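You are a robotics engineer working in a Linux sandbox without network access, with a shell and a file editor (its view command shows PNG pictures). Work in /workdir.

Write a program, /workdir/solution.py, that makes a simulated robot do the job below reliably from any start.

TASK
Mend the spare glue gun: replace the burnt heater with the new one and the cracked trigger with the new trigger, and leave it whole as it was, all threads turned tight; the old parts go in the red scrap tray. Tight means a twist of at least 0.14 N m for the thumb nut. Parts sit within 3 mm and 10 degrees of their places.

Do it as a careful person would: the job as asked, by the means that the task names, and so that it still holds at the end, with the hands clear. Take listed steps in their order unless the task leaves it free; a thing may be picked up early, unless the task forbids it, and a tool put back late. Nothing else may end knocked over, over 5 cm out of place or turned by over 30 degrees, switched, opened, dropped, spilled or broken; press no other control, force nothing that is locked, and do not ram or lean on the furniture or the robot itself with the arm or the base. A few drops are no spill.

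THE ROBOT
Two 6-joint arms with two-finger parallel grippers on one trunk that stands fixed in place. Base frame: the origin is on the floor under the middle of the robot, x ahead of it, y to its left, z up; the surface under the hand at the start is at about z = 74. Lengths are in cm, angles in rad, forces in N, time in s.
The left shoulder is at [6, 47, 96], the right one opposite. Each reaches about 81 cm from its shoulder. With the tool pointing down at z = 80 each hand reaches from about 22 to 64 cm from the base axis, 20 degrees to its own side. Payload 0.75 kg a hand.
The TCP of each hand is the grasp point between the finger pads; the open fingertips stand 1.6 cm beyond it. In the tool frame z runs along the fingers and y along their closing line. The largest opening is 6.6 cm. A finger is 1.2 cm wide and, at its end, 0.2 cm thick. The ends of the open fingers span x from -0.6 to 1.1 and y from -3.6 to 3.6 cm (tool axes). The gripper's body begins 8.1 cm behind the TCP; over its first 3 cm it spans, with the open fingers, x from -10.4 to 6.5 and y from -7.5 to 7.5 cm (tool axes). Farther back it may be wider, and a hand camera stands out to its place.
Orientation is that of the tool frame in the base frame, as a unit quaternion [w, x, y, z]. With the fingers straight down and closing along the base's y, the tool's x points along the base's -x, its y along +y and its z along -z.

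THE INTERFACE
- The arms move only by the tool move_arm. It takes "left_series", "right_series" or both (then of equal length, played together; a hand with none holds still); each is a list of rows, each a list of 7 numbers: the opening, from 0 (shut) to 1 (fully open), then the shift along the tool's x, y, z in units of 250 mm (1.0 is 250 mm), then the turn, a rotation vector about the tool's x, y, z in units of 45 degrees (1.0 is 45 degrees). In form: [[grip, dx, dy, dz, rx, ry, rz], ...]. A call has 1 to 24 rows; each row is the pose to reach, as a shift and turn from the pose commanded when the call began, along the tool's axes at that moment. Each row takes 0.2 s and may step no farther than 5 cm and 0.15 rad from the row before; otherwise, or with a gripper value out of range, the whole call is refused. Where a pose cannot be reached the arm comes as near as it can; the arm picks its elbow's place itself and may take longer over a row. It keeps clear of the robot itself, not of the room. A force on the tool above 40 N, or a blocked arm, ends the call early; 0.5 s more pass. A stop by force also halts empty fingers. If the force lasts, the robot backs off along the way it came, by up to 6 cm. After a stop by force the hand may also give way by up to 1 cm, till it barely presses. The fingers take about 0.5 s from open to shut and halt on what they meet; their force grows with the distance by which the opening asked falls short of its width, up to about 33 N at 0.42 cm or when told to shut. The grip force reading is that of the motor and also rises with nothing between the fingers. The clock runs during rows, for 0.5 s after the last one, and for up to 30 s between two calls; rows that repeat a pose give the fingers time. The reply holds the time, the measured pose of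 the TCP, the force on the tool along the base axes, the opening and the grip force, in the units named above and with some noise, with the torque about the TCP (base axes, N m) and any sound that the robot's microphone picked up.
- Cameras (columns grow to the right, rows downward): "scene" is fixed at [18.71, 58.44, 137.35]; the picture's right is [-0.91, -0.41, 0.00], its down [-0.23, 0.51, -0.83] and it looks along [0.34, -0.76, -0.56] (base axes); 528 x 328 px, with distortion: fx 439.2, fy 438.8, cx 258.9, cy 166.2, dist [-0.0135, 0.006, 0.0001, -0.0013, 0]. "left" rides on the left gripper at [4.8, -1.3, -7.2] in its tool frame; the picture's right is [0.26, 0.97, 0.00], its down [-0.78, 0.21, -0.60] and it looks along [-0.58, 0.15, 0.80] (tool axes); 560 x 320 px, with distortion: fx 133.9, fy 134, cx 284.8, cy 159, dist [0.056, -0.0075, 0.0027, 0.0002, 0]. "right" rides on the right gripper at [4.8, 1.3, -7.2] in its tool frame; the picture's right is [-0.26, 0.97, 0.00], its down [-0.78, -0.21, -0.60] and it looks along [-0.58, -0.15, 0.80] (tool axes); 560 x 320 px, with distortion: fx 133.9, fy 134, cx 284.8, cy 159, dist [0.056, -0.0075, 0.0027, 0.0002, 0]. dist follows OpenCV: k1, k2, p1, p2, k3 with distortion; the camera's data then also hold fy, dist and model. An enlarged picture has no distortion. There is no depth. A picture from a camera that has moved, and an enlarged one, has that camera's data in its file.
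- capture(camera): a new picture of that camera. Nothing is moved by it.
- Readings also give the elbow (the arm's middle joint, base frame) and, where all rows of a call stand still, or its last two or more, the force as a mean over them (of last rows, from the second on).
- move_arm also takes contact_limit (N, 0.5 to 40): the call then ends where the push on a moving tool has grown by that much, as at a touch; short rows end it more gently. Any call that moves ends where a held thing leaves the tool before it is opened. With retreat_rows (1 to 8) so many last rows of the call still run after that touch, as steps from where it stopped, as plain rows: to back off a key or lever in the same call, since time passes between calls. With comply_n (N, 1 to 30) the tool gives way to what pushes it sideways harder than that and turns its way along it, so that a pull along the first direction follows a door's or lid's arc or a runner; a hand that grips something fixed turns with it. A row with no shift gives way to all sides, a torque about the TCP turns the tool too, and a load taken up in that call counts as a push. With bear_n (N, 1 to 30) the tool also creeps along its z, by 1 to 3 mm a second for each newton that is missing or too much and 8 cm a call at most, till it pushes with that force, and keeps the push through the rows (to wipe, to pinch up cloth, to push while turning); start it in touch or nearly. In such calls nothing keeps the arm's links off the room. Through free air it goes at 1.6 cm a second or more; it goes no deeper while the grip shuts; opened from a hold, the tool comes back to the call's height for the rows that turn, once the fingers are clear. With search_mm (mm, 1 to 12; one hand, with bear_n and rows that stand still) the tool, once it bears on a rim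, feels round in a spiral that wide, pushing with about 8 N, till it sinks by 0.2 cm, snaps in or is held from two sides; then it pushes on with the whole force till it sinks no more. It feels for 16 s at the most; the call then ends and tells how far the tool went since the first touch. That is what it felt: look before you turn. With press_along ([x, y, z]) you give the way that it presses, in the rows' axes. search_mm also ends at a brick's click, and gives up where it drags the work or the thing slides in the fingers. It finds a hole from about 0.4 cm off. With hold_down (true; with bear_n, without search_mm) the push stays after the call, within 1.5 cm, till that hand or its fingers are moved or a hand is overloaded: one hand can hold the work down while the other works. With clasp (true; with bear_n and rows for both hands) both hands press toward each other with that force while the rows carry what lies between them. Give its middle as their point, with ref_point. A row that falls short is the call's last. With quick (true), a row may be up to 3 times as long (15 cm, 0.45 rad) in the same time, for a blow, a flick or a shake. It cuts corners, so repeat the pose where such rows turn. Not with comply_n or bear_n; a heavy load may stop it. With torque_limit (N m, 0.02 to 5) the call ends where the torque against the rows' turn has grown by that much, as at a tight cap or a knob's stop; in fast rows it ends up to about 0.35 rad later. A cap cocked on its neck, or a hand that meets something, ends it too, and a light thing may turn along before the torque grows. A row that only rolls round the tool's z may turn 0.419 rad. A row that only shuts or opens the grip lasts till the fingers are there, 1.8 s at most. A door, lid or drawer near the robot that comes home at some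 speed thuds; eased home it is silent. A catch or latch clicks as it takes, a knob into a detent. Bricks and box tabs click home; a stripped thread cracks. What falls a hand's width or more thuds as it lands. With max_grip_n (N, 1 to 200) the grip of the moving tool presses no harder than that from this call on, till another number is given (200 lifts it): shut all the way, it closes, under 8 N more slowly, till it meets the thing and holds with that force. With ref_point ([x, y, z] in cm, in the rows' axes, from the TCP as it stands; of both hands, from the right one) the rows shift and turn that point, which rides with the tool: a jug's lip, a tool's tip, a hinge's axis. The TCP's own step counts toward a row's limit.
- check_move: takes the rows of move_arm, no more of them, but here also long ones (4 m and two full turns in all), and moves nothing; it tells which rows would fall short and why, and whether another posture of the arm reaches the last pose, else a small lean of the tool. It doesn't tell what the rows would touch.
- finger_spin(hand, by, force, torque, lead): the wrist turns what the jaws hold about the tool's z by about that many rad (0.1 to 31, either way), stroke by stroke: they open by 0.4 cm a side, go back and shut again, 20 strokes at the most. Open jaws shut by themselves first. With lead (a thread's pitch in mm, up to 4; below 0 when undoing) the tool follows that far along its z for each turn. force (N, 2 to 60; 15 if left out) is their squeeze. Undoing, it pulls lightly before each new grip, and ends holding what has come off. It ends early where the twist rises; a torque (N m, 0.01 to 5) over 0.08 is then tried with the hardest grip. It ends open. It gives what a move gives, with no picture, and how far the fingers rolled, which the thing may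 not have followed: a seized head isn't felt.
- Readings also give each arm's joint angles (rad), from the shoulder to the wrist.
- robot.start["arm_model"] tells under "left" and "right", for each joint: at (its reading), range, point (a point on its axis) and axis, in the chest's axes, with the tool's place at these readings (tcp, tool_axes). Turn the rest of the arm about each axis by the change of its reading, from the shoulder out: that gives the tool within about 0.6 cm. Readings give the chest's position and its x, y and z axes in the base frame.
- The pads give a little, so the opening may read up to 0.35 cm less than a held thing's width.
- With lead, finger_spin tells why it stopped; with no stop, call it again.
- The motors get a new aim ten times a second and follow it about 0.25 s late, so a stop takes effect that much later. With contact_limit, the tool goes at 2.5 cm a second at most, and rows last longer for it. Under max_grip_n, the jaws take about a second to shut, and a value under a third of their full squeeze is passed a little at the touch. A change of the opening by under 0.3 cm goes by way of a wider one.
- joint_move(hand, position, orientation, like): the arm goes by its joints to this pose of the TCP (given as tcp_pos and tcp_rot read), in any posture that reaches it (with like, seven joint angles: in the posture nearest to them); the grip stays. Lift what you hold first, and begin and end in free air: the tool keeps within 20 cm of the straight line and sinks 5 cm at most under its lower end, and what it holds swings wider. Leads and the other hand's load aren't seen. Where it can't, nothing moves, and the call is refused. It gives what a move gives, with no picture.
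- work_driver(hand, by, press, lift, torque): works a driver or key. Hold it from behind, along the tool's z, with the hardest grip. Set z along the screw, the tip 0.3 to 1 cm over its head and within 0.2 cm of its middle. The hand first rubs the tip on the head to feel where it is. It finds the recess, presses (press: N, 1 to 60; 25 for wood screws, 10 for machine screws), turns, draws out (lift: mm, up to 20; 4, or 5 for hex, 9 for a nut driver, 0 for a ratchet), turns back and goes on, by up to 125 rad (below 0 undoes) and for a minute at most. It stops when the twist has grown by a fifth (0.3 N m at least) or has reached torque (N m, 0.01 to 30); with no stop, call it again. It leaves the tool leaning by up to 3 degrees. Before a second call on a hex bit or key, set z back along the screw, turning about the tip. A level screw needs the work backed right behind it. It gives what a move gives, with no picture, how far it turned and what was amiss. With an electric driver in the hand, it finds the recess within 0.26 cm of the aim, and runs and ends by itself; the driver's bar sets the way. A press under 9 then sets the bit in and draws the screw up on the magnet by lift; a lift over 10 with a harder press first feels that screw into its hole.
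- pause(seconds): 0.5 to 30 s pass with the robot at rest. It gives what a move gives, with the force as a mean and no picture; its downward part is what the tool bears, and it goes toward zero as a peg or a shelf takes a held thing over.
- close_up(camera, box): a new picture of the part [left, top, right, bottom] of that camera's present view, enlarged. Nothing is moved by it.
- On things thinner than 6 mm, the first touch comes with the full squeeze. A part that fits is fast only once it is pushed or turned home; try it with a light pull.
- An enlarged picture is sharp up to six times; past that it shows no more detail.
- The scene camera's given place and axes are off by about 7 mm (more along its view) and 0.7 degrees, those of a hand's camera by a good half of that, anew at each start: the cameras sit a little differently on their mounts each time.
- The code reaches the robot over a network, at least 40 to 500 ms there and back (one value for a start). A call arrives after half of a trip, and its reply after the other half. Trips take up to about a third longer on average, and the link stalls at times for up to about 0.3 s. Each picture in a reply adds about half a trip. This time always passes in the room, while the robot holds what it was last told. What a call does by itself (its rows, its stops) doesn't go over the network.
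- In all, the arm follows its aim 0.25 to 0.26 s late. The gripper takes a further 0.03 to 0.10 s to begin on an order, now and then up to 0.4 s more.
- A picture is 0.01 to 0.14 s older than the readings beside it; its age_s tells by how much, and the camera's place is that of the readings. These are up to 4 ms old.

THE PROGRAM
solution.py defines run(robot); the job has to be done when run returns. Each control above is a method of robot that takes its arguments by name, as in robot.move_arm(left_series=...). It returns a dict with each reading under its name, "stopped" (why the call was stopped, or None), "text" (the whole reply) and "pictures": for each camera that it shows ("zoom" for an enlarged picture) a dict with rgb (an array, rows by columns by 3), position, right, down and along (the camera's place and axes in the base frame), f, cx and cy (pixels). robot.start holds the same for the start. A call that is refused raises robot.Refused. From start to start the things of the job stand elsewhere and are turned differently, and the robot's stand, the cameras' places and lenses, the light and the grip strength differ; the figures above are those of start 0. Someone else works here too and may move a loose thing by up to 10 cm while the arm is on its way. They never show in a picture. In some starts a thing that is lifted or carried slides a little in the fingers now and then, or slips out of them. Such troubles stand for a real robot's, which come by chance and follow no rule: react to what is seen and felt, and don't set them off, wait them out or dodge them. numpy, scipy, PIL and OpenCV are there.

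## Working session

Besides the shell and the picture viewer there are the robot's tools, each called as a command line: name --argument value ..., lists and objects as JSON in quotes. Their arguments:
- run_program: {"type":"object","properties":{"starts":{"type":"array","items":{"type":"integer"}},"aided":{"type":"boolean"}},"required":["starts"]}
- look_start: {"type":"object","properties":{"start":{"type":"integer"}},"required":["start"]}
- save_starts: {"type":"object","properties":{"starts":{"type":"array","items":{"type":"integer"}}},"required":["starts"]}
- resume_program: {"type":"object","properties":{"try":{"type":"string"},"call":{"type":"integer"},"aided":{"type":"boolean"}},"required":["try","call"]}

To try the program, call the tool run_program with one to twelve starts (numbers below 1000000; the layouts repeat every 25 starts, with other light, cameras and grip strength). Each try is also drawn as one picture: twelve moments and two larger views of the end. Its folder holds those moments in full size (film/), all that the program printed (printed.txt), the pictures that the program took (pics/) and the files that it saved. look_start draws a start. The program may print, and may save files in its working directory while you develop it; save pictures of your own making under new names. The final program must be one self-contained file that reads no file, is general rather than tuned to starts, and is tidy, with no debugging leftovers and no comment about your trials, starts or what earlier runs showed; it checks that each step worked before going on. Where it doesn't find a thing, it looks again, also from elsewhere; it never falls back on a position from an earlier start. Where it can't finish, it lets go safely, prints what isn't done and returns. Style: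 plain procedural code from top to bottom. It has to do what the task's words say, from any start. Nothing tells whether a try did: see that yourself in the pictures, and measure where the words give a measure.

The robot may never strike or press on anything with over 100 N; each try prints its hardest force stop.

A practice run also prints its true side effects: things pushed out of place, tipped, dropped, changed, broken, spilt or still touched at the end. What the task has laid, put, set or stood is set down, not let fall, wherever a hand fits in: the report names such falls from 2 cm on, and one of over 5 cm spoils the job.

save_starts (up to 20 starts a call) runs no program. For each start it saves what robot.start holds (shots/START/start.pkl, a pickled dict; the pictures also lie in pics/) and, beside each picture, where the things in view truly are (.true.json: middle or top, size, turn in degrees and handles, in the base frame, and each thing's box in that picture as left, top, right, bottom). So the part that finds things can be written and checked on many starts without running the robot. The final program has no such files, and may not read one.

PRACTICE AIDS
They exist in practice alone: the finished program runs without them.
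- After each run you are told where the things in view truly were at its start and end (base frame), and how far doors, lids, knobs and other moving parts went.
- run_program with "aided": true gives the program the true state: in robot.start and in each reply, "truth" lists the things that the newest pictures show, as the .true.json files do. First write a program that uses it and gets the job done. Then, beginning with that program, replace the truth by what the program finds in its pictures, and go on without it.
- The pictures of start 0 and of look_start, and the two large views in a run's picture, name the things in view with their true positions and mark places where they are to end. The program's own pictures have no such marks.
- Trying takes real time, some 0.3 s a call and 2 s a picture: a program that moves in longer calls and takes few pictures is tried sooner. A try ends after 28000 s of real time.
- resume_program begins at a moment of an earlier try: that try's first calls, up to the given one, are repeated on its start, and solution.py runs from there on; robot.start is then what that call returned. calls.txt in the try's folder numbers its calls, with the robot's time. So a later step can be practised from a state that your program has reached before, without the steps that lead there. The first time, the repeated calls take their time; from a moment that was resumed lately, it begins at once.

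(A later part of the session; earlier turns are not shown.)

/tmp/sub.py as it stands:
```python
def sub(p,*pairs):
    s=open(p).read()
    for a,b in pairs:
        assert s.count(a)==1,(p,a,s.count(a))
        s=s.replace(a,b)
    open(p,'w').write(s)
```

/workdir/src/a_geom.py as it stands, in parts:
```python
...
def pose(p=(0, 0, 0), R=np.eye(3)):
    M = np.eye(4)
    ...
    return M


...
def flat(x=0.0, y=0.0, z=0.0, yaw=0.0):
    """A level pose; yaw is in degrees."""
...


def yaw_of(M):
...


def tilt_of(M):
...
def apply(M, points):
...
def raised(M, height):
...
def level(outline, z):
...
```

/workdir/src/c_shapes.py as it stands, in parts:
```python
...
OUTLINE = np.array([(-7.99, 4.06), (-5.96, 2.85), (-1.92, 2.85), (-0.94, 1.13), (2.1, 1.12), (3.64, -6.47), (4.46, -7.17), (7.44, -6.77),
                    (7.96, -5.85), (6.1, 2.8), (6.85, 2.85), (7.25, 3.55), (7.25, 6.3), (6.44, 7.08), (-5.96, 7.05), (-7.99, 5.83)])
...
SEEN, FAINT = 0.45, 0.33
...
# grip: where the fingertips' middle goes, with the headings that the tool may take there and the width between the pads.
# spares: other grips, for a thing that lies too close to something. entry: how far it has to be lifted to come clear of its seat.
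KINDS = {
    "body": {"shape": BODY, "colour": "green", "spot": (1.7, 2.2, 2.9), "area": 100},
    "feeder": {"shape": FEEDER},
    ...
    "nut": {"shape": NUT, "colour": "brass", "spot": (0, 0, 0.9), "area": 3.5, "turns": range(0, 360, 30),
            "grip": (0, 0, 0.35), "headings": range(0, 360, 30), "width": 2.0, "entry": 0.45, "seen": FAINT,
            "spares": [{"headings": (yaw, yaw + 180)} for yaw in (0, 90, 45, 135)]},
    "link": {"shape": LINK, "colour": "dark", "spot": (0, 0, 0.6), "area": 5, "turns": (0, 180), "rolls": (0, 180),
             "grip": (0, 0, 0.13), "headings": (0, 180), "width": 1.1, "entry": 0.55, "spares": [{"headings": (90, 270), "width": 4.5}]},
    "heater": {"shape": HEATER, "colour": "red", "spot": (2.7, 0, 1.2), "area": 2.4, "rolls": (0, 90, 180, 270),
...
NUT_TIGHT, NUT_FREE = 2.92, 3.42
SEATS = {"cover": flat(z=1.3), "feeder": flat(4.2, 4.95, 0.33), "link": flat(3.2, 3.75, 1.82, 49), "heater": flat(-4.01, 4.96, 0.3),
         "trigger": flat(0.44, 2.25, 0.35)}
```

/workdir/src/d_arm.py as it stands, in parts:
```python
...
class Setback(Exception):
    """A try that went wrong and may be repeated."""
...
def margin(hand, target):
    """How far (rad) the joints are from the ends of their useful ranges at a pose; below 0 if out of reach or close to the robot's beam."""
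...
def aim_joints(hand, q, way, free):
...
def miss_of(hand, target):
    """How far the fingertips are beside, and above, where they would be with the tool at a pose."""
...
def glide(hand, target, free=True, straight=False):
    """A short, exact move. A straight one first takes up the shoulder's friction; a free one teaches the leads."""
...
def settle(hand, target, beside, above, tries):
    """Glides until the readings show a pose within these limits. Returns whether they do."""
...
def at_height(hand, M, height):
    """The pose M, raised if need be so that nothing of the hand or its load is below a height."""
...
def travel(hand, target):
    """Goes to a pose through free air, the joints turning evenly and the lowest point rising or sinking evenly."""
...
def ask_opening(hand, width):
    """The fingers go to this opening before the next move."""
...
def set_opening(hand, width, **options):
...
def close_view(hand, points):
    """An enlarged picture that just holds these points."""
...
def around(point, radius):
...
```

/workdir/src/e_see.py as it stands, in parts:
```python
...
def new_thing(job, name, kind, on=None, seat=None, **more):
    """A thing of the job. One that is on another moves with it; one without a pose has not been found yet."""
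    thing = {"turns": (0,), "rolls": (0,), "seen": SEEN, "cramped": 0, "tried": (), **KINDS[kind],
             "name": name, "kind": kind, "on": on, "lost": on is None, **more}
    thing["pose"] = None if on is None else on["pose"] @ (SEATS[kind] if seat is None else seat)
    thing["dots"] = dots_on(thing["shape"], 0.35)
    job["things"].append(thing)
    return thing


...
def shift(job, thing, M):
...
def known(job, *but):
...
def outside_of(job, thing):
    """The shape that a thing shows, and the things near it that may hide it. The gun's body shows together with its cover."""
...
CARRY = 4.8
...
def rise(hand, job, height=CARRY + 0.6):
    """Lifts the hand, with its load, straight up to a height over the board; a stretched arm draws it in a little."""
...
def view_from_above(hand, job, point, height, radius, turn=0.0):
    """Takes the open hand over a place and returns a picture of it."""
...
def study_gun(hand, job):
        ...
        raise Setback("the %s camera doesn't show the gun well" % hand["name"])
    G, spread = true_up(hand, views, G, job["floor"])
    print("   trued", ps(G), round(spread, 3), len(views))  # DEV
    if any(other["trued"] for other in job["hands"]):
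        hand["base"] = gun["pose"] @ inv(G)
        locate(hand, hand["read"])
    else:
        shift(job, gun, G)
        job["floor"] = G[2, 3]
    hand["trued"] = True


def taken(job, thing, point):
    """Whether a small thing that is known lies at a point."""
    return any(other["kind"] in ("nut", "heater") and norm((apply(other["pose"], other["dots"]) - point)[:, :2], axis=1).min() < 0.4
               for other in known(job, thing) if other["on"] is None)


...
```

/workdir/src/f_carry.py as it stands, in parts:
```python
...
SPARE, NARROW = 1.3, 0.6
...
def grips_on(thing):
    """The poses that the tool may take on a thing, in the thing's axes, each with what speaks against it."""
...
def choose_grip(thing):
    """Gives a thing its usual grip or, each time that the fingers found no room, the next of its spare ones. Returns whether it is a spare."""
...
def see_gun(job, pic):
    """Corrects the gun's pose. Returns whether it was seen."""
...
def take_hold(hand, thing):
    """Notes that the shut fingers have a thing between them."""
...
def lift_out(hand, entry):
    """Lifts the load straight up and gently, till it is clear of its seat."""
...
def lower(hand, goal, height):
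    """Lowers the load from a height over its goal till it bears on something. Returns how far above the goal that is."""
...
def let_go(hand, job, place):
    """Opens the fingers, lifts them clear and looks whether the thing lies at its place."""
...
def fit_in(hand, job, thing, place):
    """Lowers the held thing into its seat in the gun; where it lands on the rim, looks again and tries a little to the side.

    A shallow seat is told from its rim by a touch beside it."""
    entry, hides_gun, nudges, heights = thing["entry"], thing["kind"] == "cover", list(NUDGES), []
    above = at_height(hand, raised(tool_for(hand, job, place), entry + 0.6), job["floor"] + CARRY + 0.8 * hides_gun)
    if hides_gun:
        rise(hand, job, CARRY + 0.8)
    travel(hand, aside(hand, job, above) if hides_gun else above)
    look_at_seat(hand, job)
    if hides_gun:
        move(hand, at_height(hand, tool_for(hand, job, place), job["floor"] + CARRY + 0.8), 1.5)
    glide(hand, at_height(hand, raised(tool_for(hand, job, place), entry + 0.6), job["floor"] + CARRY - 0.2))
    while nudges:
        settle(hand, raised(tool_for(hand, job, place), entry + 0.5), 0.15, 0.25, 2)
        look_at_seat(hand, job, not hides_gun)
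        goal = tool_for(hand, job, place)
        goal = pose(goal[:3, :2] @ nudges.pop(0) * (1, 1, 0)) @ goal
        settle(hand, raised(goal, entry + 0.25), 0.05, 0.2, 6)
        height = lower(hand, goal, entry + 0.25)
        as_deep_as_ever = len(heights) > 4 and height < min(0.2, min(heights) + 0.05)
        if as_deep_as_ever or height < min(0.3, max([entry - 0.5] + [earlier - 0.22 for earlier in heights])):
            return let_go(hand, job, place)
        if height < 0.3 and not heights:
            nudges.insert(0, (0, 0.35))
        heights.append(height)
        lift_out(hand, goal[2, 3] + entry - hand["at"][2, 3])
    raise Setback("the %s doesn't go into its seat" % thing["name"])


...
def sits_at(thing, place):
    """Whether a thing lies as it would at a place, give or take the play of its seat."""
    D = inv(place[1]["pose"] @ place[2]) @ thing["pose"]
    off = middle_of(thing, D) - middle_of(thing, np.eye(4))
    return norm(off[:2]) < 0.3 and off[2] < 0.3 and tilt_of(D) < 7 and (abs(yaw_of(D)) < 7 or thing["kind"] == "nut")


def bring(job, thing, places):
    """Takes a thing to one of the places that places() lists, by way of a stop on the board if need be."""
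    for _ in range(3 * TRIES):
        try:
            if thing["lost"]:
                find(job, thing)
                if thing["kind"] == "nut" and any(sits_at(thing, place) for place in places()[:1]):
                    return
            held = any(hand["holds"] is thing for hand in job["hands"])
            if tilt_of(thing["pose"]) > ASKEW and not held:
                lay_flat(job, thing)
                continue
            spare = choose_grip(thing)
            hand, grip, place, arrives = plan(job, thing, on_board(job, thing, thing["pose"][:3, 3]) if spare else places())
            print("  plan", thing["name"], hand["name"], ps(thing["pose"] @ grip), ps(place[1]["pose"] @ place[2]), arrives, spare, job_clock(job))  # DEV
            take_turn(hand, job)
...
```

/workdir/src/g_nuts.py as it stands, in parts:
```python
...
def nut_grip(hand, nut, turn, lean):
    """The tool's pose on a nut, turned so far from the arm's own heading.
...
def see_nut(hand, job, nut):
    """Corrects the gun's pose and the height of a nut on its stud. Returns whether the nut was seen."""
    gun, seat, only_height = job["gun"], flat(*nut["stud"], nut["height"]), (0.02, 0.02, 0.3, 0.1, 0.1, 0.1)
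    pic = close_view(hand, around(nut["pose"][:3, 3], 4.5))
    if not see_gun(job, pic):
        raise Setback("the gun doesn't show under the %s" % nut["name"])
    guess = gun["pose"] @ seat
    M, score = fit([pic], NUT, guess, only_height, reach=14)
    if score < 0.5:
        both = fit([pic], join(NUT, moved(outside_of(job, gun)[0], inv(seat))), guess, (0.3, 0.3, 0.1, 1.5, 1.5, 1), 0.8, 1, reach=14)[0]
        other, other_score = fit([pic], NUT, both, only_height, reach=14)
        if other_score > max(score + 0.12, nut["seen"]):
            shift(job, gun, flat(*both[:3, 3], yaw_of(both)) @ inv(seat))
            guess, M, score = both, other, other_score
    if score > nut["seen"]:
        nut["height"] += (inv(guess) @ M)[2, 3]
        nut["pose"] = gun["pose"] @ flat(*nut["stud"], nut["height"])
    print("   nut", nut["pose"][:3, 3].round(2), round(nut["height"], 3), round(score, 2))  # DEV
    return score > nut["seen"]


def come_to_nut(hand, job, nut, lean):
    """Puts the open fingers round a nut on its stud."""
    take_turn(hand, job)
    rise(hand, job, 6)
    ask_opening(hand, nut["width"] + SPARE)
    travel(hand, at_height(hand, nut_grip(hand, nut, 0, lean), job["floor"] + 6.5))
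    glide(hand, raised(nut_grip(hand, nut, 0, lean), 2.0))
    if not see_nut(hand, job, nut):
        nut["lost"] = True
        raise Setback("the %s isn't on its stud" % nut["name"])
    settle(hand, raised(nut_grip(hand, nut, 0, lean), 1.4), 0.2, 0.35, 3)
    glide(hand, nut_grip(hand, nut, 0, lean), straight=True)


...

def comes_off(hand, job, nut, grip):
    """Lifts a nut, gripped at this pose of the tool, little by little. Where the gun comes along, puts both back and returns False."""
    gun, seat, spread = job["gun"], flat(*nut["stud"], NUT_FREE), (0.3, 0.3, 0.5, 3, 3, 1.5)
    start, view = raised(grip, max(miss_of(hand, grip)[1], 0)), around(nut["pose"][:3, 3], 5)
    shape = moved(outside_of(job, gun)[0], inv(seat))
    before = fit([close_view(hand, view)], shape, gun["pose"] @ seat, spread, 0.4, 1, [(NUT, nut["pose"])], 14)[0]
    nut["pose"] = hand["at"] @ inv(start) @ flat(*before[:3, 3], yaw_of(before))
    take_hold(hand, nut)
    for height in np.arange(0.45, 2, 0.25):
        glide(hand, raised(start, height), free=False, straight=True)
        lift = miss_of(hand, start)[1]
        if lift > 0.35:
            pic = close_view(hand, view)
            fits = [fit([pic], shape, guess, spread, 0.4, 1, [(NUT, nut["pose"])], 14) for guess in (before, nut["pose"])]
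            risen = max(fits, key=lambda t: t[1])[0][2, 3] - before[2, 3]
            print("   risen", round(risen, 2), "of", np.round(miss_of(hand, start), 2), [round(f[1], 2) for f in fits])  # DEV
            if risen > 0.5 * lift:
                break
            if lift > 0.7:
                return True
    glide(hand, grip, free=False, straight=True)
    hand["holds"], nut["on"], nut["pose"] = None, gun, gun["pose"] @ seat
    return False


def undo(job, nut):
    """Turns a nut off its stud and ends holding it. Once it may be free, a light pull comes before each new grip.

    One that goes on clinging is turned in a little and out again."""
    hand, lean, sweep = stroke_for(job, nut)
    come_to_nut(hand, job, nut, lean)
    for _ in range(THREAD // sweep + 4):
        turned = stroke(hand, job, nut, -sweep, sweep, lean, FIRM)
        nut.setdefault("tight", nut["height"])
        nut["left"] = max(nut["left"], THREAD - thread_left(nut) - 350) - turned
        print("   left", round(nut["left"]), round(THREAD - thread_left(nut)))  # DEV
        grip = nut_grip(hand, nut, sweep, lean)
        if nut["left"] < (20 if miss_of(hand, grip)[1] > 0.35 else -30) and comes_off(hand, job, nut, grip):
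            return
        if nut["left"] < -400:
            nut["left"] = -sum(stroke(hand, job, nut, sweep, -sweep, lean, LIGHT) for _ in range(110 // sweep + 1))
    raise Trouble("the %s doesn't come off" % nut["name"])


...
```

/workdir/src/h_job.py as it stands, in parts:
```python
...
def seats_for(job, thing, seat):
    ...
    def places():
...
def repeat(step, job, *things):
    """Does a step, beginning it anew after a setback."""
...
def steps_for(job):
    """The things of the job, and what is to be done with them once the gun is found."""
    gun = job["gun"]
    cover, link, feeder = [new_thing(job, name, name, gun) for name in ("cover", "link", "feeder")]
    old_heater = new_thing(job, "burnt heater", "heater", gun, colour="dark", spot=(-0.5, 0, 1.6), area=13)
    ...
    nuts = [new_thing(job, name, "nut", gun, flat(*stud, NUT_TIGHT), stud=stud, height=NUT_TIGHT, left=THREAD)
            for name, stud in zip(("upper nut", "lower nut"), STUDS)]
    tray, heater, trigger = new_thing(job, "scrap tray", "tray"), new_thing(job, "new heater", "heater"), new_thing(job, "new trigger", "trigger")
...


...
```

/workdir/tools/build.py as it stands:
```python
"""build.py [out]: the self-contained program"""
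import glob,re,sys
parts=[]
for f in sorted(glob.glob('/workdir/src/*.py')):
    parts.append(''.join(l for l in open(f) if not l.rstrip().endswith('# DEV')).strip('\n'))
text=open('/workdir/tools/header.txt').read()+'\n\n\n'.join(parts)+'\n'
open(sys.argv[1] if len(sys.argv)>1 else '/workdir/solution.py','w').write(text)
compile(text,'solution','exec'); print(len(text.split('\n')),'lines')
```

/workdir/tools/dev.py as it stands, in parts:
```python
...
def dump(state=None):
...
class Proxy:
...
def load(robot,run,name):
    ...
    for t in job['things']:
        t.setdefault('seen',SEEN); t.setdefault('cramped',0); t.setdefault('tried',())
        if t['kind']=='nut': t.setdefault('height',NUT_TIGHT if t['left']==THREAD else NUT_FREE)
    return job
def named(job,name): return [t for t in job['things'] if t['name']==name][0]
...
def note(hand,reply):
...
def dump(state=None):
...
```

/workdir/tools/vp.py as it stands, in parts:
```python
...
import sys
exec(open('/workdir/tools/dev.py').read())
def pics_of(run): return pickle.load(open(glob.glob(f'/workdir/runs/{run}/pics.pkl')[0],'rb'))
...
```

View /workdir/view/a.png

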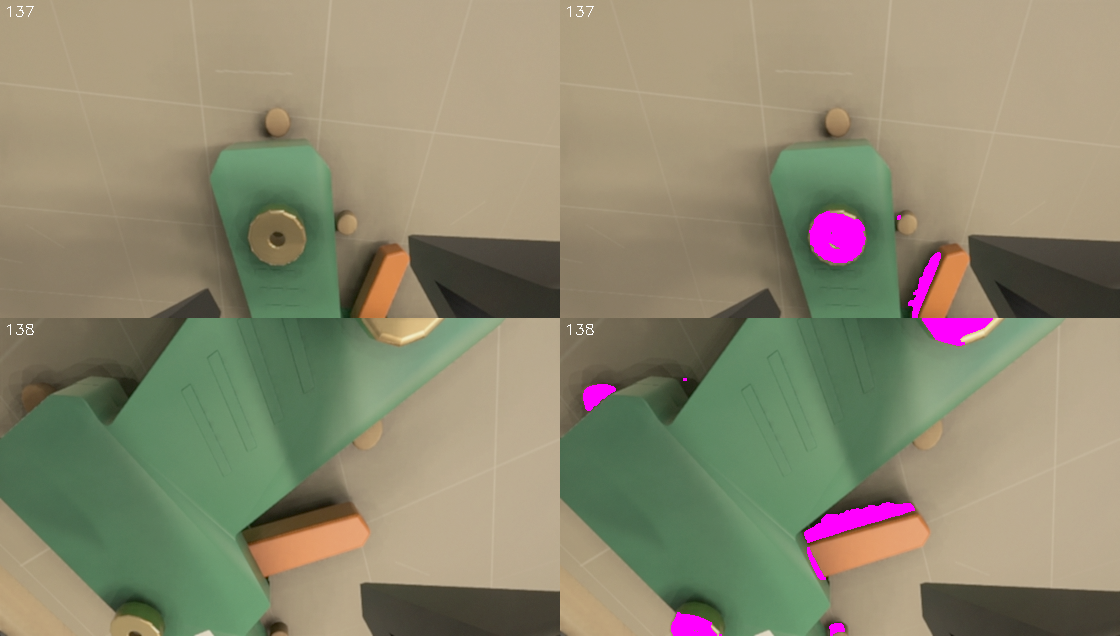

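```bash
cd /workdir && python3 - <<'EOF'
exec(open('/tmp/sub.py').read())
sub('/workdir/src/e_see.py',
('''    """Whether a small thing that is known lies at a point."""
    return any(other["kind"] in ("nut", "heater") and norm((apply(other["pose"], other["dots"]) - point)[:, :2], axis=1).min() < 0.4
               for other in known(job, thing) if other["on"] is None)
''','''    """Whether a small thing that is known lies at a point. Those in the gun count only against a nut, whose colour their shade may have."""
    return any(norm((apply(other["pose"], other["dots"]) - point) * (1, 1, 0.35), axis=1).min() < 0.5 for other in known(job, thing)
               if other["kind"] in ("nut", "heater", "trigger") and (other["on"] is None or thing["kind"] == "nut"))
'''),
('''        job["floor"] = G[2, 3]
''','''        job["floor"], job["bed"] = G[2, 3], G
'''))
sub('/workdir/src/c_shapes.py',
('''entry: how far it has to be lifted to come clear of its seat.
''','''entry: how far it has to be lifted to come clear of its seat.
# in: one that comes to rest less far above its seat than this is surely in.
'''),
('''"width": 2.0, "entry": 0.45, "seen": FAINT,''','''"width": 2.0, "entry": 0.45, "in": 0.0, "seen": FAINT,'''),
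('''"width": 1.1, "entry": 0.55, "spares": [{"headings": (90, 270), "width": 4.5}]},''','''"width": 1.1, "entry": 0.55, "in": 0.2,
             "spares": [{"headings": (90, 270), "width": 4.5}]},'''))
sub('/workdir/src/e_see.py',('''"seen": SEEN, "cramped": 0,''','''"seen": SEEN, "in": 0.3, "cramped": 0,'''))
sub('/workdir/src/f_carry.py',
('''        height = lower(hand, goal, entry + 0.25)
        as_deep_as_ever = len(heights) > 4 and height < min(0.2, min(heights) + 0.05)
        if as_deep_as_ever or height < min(0.3, max([entry - 0.5] + [earlier - 0.22 for earlier in heights])):
            return let_go(hand, job, place)
        if height < 0.3 and not heights:
            nudges.insert(0, (0, 0.35))
        heights.append(height)
        lift_out(hand, goal[2, 3] + entry - hand["at"][2, 3])
''','''        height, enough = lower(hand, goal, entry + 0.25), min(0.3, max([thing["in"]] + [earlier - 0.22 for earlier in heights]))
        if height > enough:
            aim_joints(hand, hand["joints"], np.zeros(6), False)
            height = min(height, miss_of(hand, goal)[1])
        as_deep_as_ever = len(heights) > 4 and height < min(0.2, min(heights) + 0.05)
        if as_deep_as_ever or height < enough or (thing["kind"] == "nut" and clings(hand, job, thing, hand["at"])):
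            return let_go(hand, job, place)
        if height < 0.3 and not heights:
            nudges.insert(0, (0, 0.35))
        heights.append(height)
        if thing["kind"] != "nut":
            lift_out(hand, goal[2, 3] + entry - hand["at"][2, 3])
'''))
sub('/workdir/src/g_nuts.py',
('''def comes_off(hand, job, nut, grip):
    """Lifts a nut, gripped at this pose of the tool, little by little. Where the gun comes along, puts both back and returns False."""
''','''def clings(hand, job, nut, grip):
    """Lifts a nut, gripped at this pose of the tool, little by little. Where the gun comes along, puts both back and returns True."""
'''),
('''    nut["pose"] = hand["at"] @ inv(start) @ flat(*before[:3, 3], yaw_of(before))
    take_hold(hand, nut)
''','''    in_hand = inv(start) @ flat(*before[:3, 3], yaw_of(before))
    if hand["holds"] is None:
        nut["pose"] = hand["at"] @ in_hand
        take_hold(hand, nut)
'''),
('''for guess in (before, nut["pose"])]''','''for guess in (before, hand["at"] @ in_hand)]'''),
('''            if lift > 0.7:
                return True
    glide(hand, grip, free=False, straight=True)
    hand["holds"], nut["on"], nut["pose"] = None, gun, gun["pose"] @ seat
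    return False
''','''            if lift > 0.7:
                return False
    glide(hand, grip, free=False, straight=True)
    return True
'''),
('''        if nut["left"] < (20 if miss_of(hand, grip)[1] > 0.35 else -30) and comes_off(hand, job, nut, grip):
            return
''','''        if nut["left"] < (20 if miss_of(hand, grip)[1] > 0.35 else -30):
            if not clings(hand, job, nut, grip):
                return
            hand["holds"], nut["on"], nut["pose"] = None, job["gun"], job["gun"]["pose"] @ flat(*nut["stud"], NUT_FREE)
'''),
('''def come_to_nut(hand, job, nut, lean):''','''def bed_gun(hand, job):
    """Looks whether the shut gun has come to lie on its pegs and, if so, takes it back between them by its handle. Returns whether it had."""
    gun, cover = job["gun"], next(thing for thing in job["things"] if thing["kind"] == "cover")
    pics = [view_from_above(hand, job, gun["pose"][:3, 3], 12, 10, turn) for turn in (-30, 30)]
    tries = [fit(pics, outside_of(job, gun)[0], raised(gun["pose"], z), (0.6, 0.6, 0.6, 5, 5, 3), 1.0, 3, reach=16) for z in (0, 0.5, 1.0)]
    M, score = max(tries, key=lambda t: t[1])
    print("   bed", ps(inv(job["bed"]) @ M), round(score, 2))  # DEV
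    if score < SEEN or apply(M, level(OUTLINE, 0))[:, 2].max() < job["floor"] + 0.6:
        return False
    choose_grip(cover)
    grips = [SEATS["cover"] @ grip for grip, _ in grips_on(cover)]
    grip = min(grips, key=lambda grip: 1000 * (margin(hand, job["bed"] @ grip) < 0.02) - tilt_of(grip))
    ask_opening(hand, cover["width"] + SPARE)
    travel(hand, at_height(hand, M @ grip, job["floor"] + CARRY + 1))
    settle(hand, raised(M @ grip, 1.5), 0.15, 0.35, 3)
    glide(hand, M @ grip, straight=True)
    set_opening(hand, 0, max_grip_n=job["squeeze"])
    goal = job["bed"] @ inv(M) @ hand["at"]
    height = miss_of(hand, goal)[1]
    settle(hand, raised(goal, height), 0.1, 0.3, 3)
    lower(hand, goal, height)
    set_opening(hand, cover["width"] + SPARE)
    shift(job, gun, job["bed"])
    return True


def come_to_nut(hand, job, nut, lean):'''),
('''    glide(hand, raised(nut_grip(hand, nut, 0, lean), 2.0))
    if not see_nut(hand, job, nut):
        nut["lost"] = True
        raise Setback("the %s isn't on its stud" % nut["name"])
''','''    glide(hand, raised(nut_grip(hand, nut, 0, lean), 2.0))
    if not see_nut(hand, job, nut):
        if bed_gun(hand, job):
            raise Setback("the gun lay on its pegs")
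        nut["lost"] = True
        raise Setback("the %s isn't on its stud" % nut["name"])
'''),
('''    if not see_gun(job, pic):
        raise Setback("the gun doesn't show under the %s" % nut["name"])
    guess = gun''','''    if not see_gun(job, pic):
        return False
    guess = gun'''))
EOF
grep -n "see_nut" src/*.py
```

```text
src/g_nuts.py:50:def see_nut(hand, job, nut):
src/g_nuts.py:104:    if not see_nut(hand, job, nut):
src/g_nuts.py:130:    seen = see_nut(hand, job, nut)
src/g_nuts.py:233:            if see_nut(hand, job, nut) and nut["height"] < nut["tight"] + 0.2:
```

```bash
cd /workdir && python3 - <<'EOF'
exec(open('/tmp/sub.py').read())
sub('/workdir/src/g_nuts.py',
('''    if not see_gun(job, pic):
        return False
    guess = gun''','''    if not see_gun(job, pic):
        raise Setback("the gun doesn't show under the %s" % nut["name"])
    guess = gun'''),
('''    if not see_nut(hand, job, nut):
        if bed_gun''','''    if not see_gun(job, close_view(hand, around(nut["pose"][:3, 3], 4.5))) or not see_nut(hand, job, nut):
        if bed_gun'''))
EOF
for d in runs/04[578]_*; do echo -n "${d:5} "; grep "risen" $d/printed.txt | sed 's/   risen //; s/ of \[ *[-0-9.]* */\//; s/\] .*//' | tr '\n' ' '; echo; done
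```

```text
045_start245 0.04/0.5  0.06/0.93 -0.04/0.54 0.0/0.89 
045_start246 0.0/0.89 0.02/0.4  -0.04/0.74 
045_start247 -0.03/0.38 -0.0/0.72 0.01/0.59 -0.02/0.62 -0.08/0.94 
045_start248 0.02/0.7  -0.01/0.62 -0.05/0.7  -0.02/1.02 
045_start249 -0.01/0.63 0.0/0.74 
047_start252 0.04/0.99 -0.02/0.4  0.02/0.88 
047_start253 0.02/0.88 -0.02/0.52 0.01/0.79 
047_start257 
047_start260 0.01/0.56 0.01/0.67 0.03/0.98 -0.01/0.53 0.02/0.76 
047_start261 -0.11/0.6  -0.03/0.86 -0.01/0.64 0.0/0.98 
048_start257 -0.1/0.68 0.2/0.96 -0.04/0.6  -0.1/0.93 
048_start262 -0.01/0.37 -0.01/0.57 -0.03/1.3  0.03/0.43 0.03/0.65 0.01/0.93 
048_start265 -0.01/0.39 -0.02/0.86 -0.01/0.62 -0.01/0.62 -0.03/0.96 
048_start272 0.0/0.57 -0.0/0.9  -0.15/0.47 -0.02/0.65 -0.04/1.09 
048_start274 0.0/0.37 0.02/0.75 0.0/0.53 -0.03/0.71 
```

```bash
cd /workdir && python3 - <<'EOF'
exec(open('/tmp/sub.py').read())
sub('/workdir/tools/dev.py',("t.setdefault('tried',())\n","t.setdefault('tried',()); t.setdefault('in',0.3)\n"))
EOF
cat > solution.py <<'EOF'
exec(open('/workdir/tools/dev.py').read())
def run(robot):
    robot=Proxy(robot,588); job=load(robot,'048_start272','01'); job.pop('steps')
    job['bed']=flat(45.19,-1.81,75.19,-91.6)
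    for h in job['hands']:
        note(h,robot.start)
    nut=named(job,'lower nut'); nut['in']=-0.6; hand=job['hands'][1]; cover=named(job,'cover'); gun=job['gun']
    try:
        bring(job, nut, lambda: seats_for(job, nut, flat(*nut["stud"], NUT_FREE)))
        nut["left"], nut["height"], nut['in'] = THREAD, NUT_FREE, 0
        print('PROP')
        rise(hand,job,6)
        print(bed_gun(hand,job))
        grip=grips_on(cover)[0][0]
        if margin(hand,cover['pose']@grip)<0: grip=grips_on(cover)[13][0]
        tool=cover['pose']@grip
        ask_opening(hand,5.6); travel(hand,raised(tool,4)); settle(hand,raised(tool,1.5),.15,.35,3); glide(hand,tool,straight=True)
        set_opening(hand,0,max_grip_n=15)
        up=raised(hand['at'],1.5); glide(hand,up,free=False,straight=True)
        up=pose(0.7*gun['pose'][:3,0])@up; glide(hand,up,free=False)
        lower(hand,raised(up,-1.5),1.5); set_opening(hand,5.6); rise(hand,job,6)
        print('PROPPED')
        repeat(do_up,job,nut)
    except (Trouble,Setback) as e: print('TROUBLE',e)
    finally: dump()
EOF
python3 -c "
__name__='t'; exec(open('/workdir/tools/vp.py').read())
print('ok')"
```

```text
ok
```

resume_program --try "048_start272" --call 588

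```text
start 272: the program ran to its end; ended at 1349 s after 166 calls; force stops 0; side effects: none; picture: runs/049_start272/film.png
truly, at the start (base frame, cm): new heater middle [33.2, -12.3, 76.2], turned 178.0 degrees; new trigger middle [49.5, -28.1, 76.2], turned 82.0 degrees; glue gun cover middle [43.2, -0.7, 77.3], turned -90.0 degrees; thumb nut middle [49.4, -1.5, 78.7], turned -90.0 degrees; thumb nut middle [38.8, -6.2, 78.7], turned -90.0 degrees; burnt heater middle [48.2, 4.4, 76.5], turned -90.0 degrees; cracked trigger middle [43.2, -1.6, 76.4], turned -90.0 degrees; red scrap tray top [33.5, -28.5, 75.6], turned 90.0 degrees; red scrap tray middle [33.5, -28.5, 76.4], turned -90.0 degrees; beige project board middle [40.5, 0.0, 75.0], turned -90.0 degrees; glue gun body middle [43.2, -0.8, 77.1], turned -90.0 degrees
truly, at the end (base frame, cm): new heater middle [48.3, 4.3, 76.5], turned -91.0 degrees; new trigger middle [43.2, -1.6, 76.4], turned -90.0 degrees; glue gun cover middle [43.2, -0.7, 77.3], turned -90.0 degrees; thumb nut middle [49.4, -1.6, 78.7], turned -79.0 degrees; thumb nut middle [38.7, -6.1, 78.7], turned 121.0 degrees; cracked trigger middle [35.7, -31.8, 76.6], turned -89.0 degrees; red scrap tray top [33.5, -28.5, 75.6], turned 90.0 degrees; glue gun body middle [43.2, -0.7, 77.1], turned -91.0 degrees; beige project board middle [40.5, 0.0, 75.0], turned -90.0 degrees; red scrap tray middle [33.5, -28.5, 76.4], turned -90.0 degrees; glue gun leaflet middle [71.6, -5.6, 87.3], turned -85.0 degrees
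.94 5.0 1234.2
   left 1865 1378
   gun [45.23 -1.75 75.22] rv[  0.    0.  -92.2] 0.98
   nut [40.58 -7.03 78.56] 3.337 0.62
   stroke [0.05 0.07] [0.06 0.11] 1.77 0.0 1245.4
   left 1570 1073
   gun [45.18 -1.76 75.22] rv[  0.    0.  -92.4] 0.98
   nut [40.5  -7.01 78.49] 3.265 0.63
   stroke [0.14 0.16] [0.09 0.18] 1.85 0.3 1254.3
   left 1275 747
   gun [45.22 -1.76 75.2 ] rv[  0.    0.  -92.3] 0.98
   nut [40.55 -7.03 78.4 ] 3.209 0.64
   stroke [ 0.03 -0.01] [ 0.07 -0.01] 1.88 1.2 1264.4
   left 980 499
   gun [45.24 -1.76 75.22] rv[ -0.   -0.  -92.4] 0.98
   nut [40.57 -7.02 78.37] 3.143 0.66
   stroke [0.15 0.03] [0.04 0.07] 1.74 0.4 1273.6
   left 685 199
   gun [45.21 -1.75 75.2 ] rv[  0.    0.  -92.4] 0.98
   nut [40.53 -7.01 78.29] 3.084 0.66
   stroke [0.15 0.1 ] [0.13 0.1 ] 1.85 0.2 1282.7
   left 390 -65
   gun [45.25 -1.75 75.21] rv[  0.    0.  -92.8] 0.69
   nut [40.53 -6.98 78.22] 3.02 0.63
   stroke [0.1  0.19] [0.09 0.21] 1.78 0.4 1289.1
   left 285 -165
   gun [45.19 -1.71 75.19] rv[  0.1   0.  -92.3] 0.69
   nut [40.53 -6.98 78.16] 2.978 0.65
   stroke [0.11 0.16] [0.14 0.12] 1.86 5.9 1298.1
   step 41 0.04 1.86 [ 0.09 -0.  ] -2.3
   step 28 0.02 1.86 [0.1 0. ] -3.9
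   step 15 0.01 1.86 [ 0.14 -0.02] -2.3
   step 2 -0.02 1.86 [ 0.17 -0.02] -3.3
   step -11 -0.04 1.86 [ 0.2  -0.02] -5.0
   step -24 0.01 1.86 [ 0.2  -0.02] 2.1
   step -37 0.02 1.86 [ 0.2  -0.03] 0.1
   step -50 0.07 1.86 [ 0.21 -0.02] 2.4
   step -60 0.03 1.86 [ 0.22 -0.05] 2.0
   twist 0.04 1309.0
   gun [45.2  -1.72 75.19] rv[  0.    0.  -92.4] 0.7
   nut [40.52 -6.98 78.12] 2.94 0.64
   stroke [0.08 0.  ] [0.08 0.03] 1.87 5.0 1317.9
   step 41 0.05 1.87 [0.07 0.03] -1.5
   step 28 0.01 1.87 [0.07 0.  ] -3.3
   step 15 0.02 1.86 [0.13 0.  ] -4.3
   step 2 0.03 1.86 [ 0.15 -0.01] -2.9
   step -11 0.02 1.86 [0.18 0.02] 1.1
   step -24 0.03 1.86 [0.17 0.01] 1.6
   step -37 -0.01 1.86 [ 0.17 -0.01] 1.7
   step -50 0.04 1.86 [ 0.2  -0.04] 0.9
   step -60 0.03 1.87 [ 0.19 -0.04] 1.7
   twist 0.04 1328.7
   gun [45.19 -1.71 75.21] rv[  0.    0.  -92.3] 0.7
   nut [40.52 -6.98 78.13] 2.922 0.68
   stroke [ 0.09 -0.04] [0.09 0.  ] 1.78 9.0 1337.5
   step 41 0.05 1.78 [0.08 0.02] -3.5
   step 28 0.11 1.78 [0.07 0.01] -3.1
   step 15 0.18 1.78 [0.1  0.02] -2.9
   step 9 0.23 1.78 [0.1  0.03] 0.3
   step 3 0.27 1.78 [0.1  0.02] 0.1
   step -3 0.33 1.78 [0.12 0.03] -0.5
   twist 0.27 1344.5
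   gun [45.23 -1.77 75.24] rv[  0.1  -0.  -92.2] 0.66
   nut [40.57 -7.05 78.21] 2.976 0.52
```

```bash
cd /workdir && head -40 runs/049_start272/printed.txt | cut -c1-240
```

```text
  plan lower nut right [ 50.48 -16.82  77.15] rv[-34.7 176.5  -0.3] [40.61 -6.88 78.66] rv[  0.    0.  -91.9] True False 0
   see lower nut [15.15  5.45 -0.  ] rv[ -0.   -0.4 107.8] 0.49 level [-0.01  0.    0.04] 0.5 loose [0.   0.01 0.05] rv[ 0.3 -1.4  1.1] 0.5
   gripped lower nut 1.82 [0.01 0.02 0.03] [-0.13 -0.05 -0.16] [ 0.6   0.88  1.15 -0.    1.11  0.32]
   load [-0.01  0.01 -0.  ] rv[-0.1 -0.  -0. ] 0.68 loose [-0.01 -0.01  0.06] rv[ 0.6 -0.6 -0.2] 0.68
   gun [45.25 -1.72 75.23] rv[ -0.   -0.1 -92. ] 0.69
   load [ 0. -0. -0.] rv[-0.1 -0.   0.2] 0.68 loose [-0.03 -0.02  0.07] rv[ 0.5 -0.6 -0.3] 0.71
   gun [45.27 -1.72 75.26] rv[ -0.  -0. -92.] 0.71
   lower [-0.02 -0.02 -0.08] ([0.04, 0.03, 0.39], 1.6) ([0.02, -0.05, 0.06], 0.7) ([0.02, -0.04, -0.03], 10.4)
   risen -0.17 of [0.07 0.49] [0.78, 0.77]
   risen -0.0 of [0.22 0.91] [0.73, 0.73]
   load [-0.01 -0.   -0.  ] rv[-0.1 -0.2  0.1] 0.63 loose [-0.04 -0.02  0.08] rv[ 0.6 -2.  -0. ] 0.69
   gun [45.18 -1.79 75.22] rv[  0.   -0.  -91.5] 0.74
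   lower [-0.03  0.02  0.04] ([0.02, 0.08, 0.42], 2.4) ([0.05, 0.11, 0.38], 12.8)
   risen -0.04 of [0.02 0.6 ] [0.75, 0.69]
   risen 0.02 of [0.05 0.74] [0.74, 0.69]
   load [ 0.01  0.   -0.  ] rv[-0.1 -0.2  0. ] 0.64 loose [-0.04 -0.01  0.03] rv[ 0.5 -2.6 -0. ] 0.69
   gun [45.28 -1.8  75.2 ] rv[ -0.   -0.  -91.7] 0.73
   lower [0.09 0.08 0.04] ([-0.07, -0.06, 0.0], 1.6) ([-0.05, -0.02, -0.01], 5.1) ([0.04, 0.11, -0.14], 11.6)
   gun [45.24 -1.68 75.16] rv[ -0.    0.  -91.5] 0.78
   see lower nut [ 5.51 -4.43  3.42] rv[-0.  -0.   0.1] 0.57 level [-0.09  0.04  0.23] 0.64 loose [-0.04 -0.01  0.21] rv[-2.2 -1.7  0.9] 0.66
PROP
   bed [-0.15 -0.02  0.02] rv[-0.2 -0.4 -0. ] 0.71
False
   lower [-0.03 -0.04 -0.37] ([0.0, -0.07, 0.99], -3.8) ([0.13, 0.11, 0.94], 2.3) ([0.16, 0.22, 0.87], 13.6)
PROPPED
   gun [45.26 -1.5  75.19] rv[ -0.    0.  -90.7] 0.37
   gun [45.27 -1.5  75.22] rv[ -0.    0.  -90.8] 0.38
   nut [40.77 -6.95 78.64] 3.42 0.23
   bed [ 0.19 -0.07  0.48] rv[-0.3 -3.6  0.6] 0.73
   [675] joint_move clock: 1208.5 | stopped (right hand): the held thing left the tool; the commanded pose is now the measured one STOP: stopped (right hand): the held thing left the tool; the commanded pose is now the measured one
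   lower [0.   0.08 0.07] ([0.02, 0.07, 0.79], 11.5)
Again: the gun lay on its pegs
   gun [45.12 -1.71 75.28] rv[  0.   -0.  -91.3] 0.7
   gun [45.12 -1.72 75.31] rv[  0.   -0.  -91.4] 0.72
   nut [40.54 -7.06 78.77] 3.461 0.54
   gun [45.19 -1.84 75.24] rv[  0.    0.  -91.5] 0.98
   nut [40.6  -7.17 78.64] 3.405 0.66
   stroke [0.11 0.18] [0.19 0.09] 1.94 5.0 1234.2
   left 1865 1378
   gun [45.23 -1.75 75.22] rv[  0.    0.  -92.2] 0.98
```

```bash
cd /workdir && python3 - <<'EOF'
exec(open('/tmp/sub.py').read())
sub('/workdir/src/f_carry.py',
('''    """Whether a thing lies as it would at a place, give or take the play of its seat."""
''','''    """Whether a thing lies as it would at a place, give or take the play of its seat. In the tray it may lie anyhow."""
    if place[1]["kind"] == "tray":
        points = apply(inv(place[1]["pose"]) @ thing["pose"], thing["dots"])
        return np.abs(points[:, :2]).max() < 6.3 and points[:, 2].min() < 0.9
'''),
('''                if thing["kind"] == "nut" and any(sits_at(thing, place) for place in places()[:1]):
''','''                if any(sits_at(thing, place) for place in places()[:1] if thing["kind"] == "nut" or place[1]["kind"] == "tray"):
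'''))
EOF
python3 tools/build.py sol_v4.py && python3 -c "import ast;ast.parse(open('sol_v4.py').read())" && printf "exec(open('/workdir/tools/dev.py').read())\nrun=full\n" > solution.py && rm -rf src_bak_1755 && cp -r src src_bak_1755
```

```text
1959 lines
```

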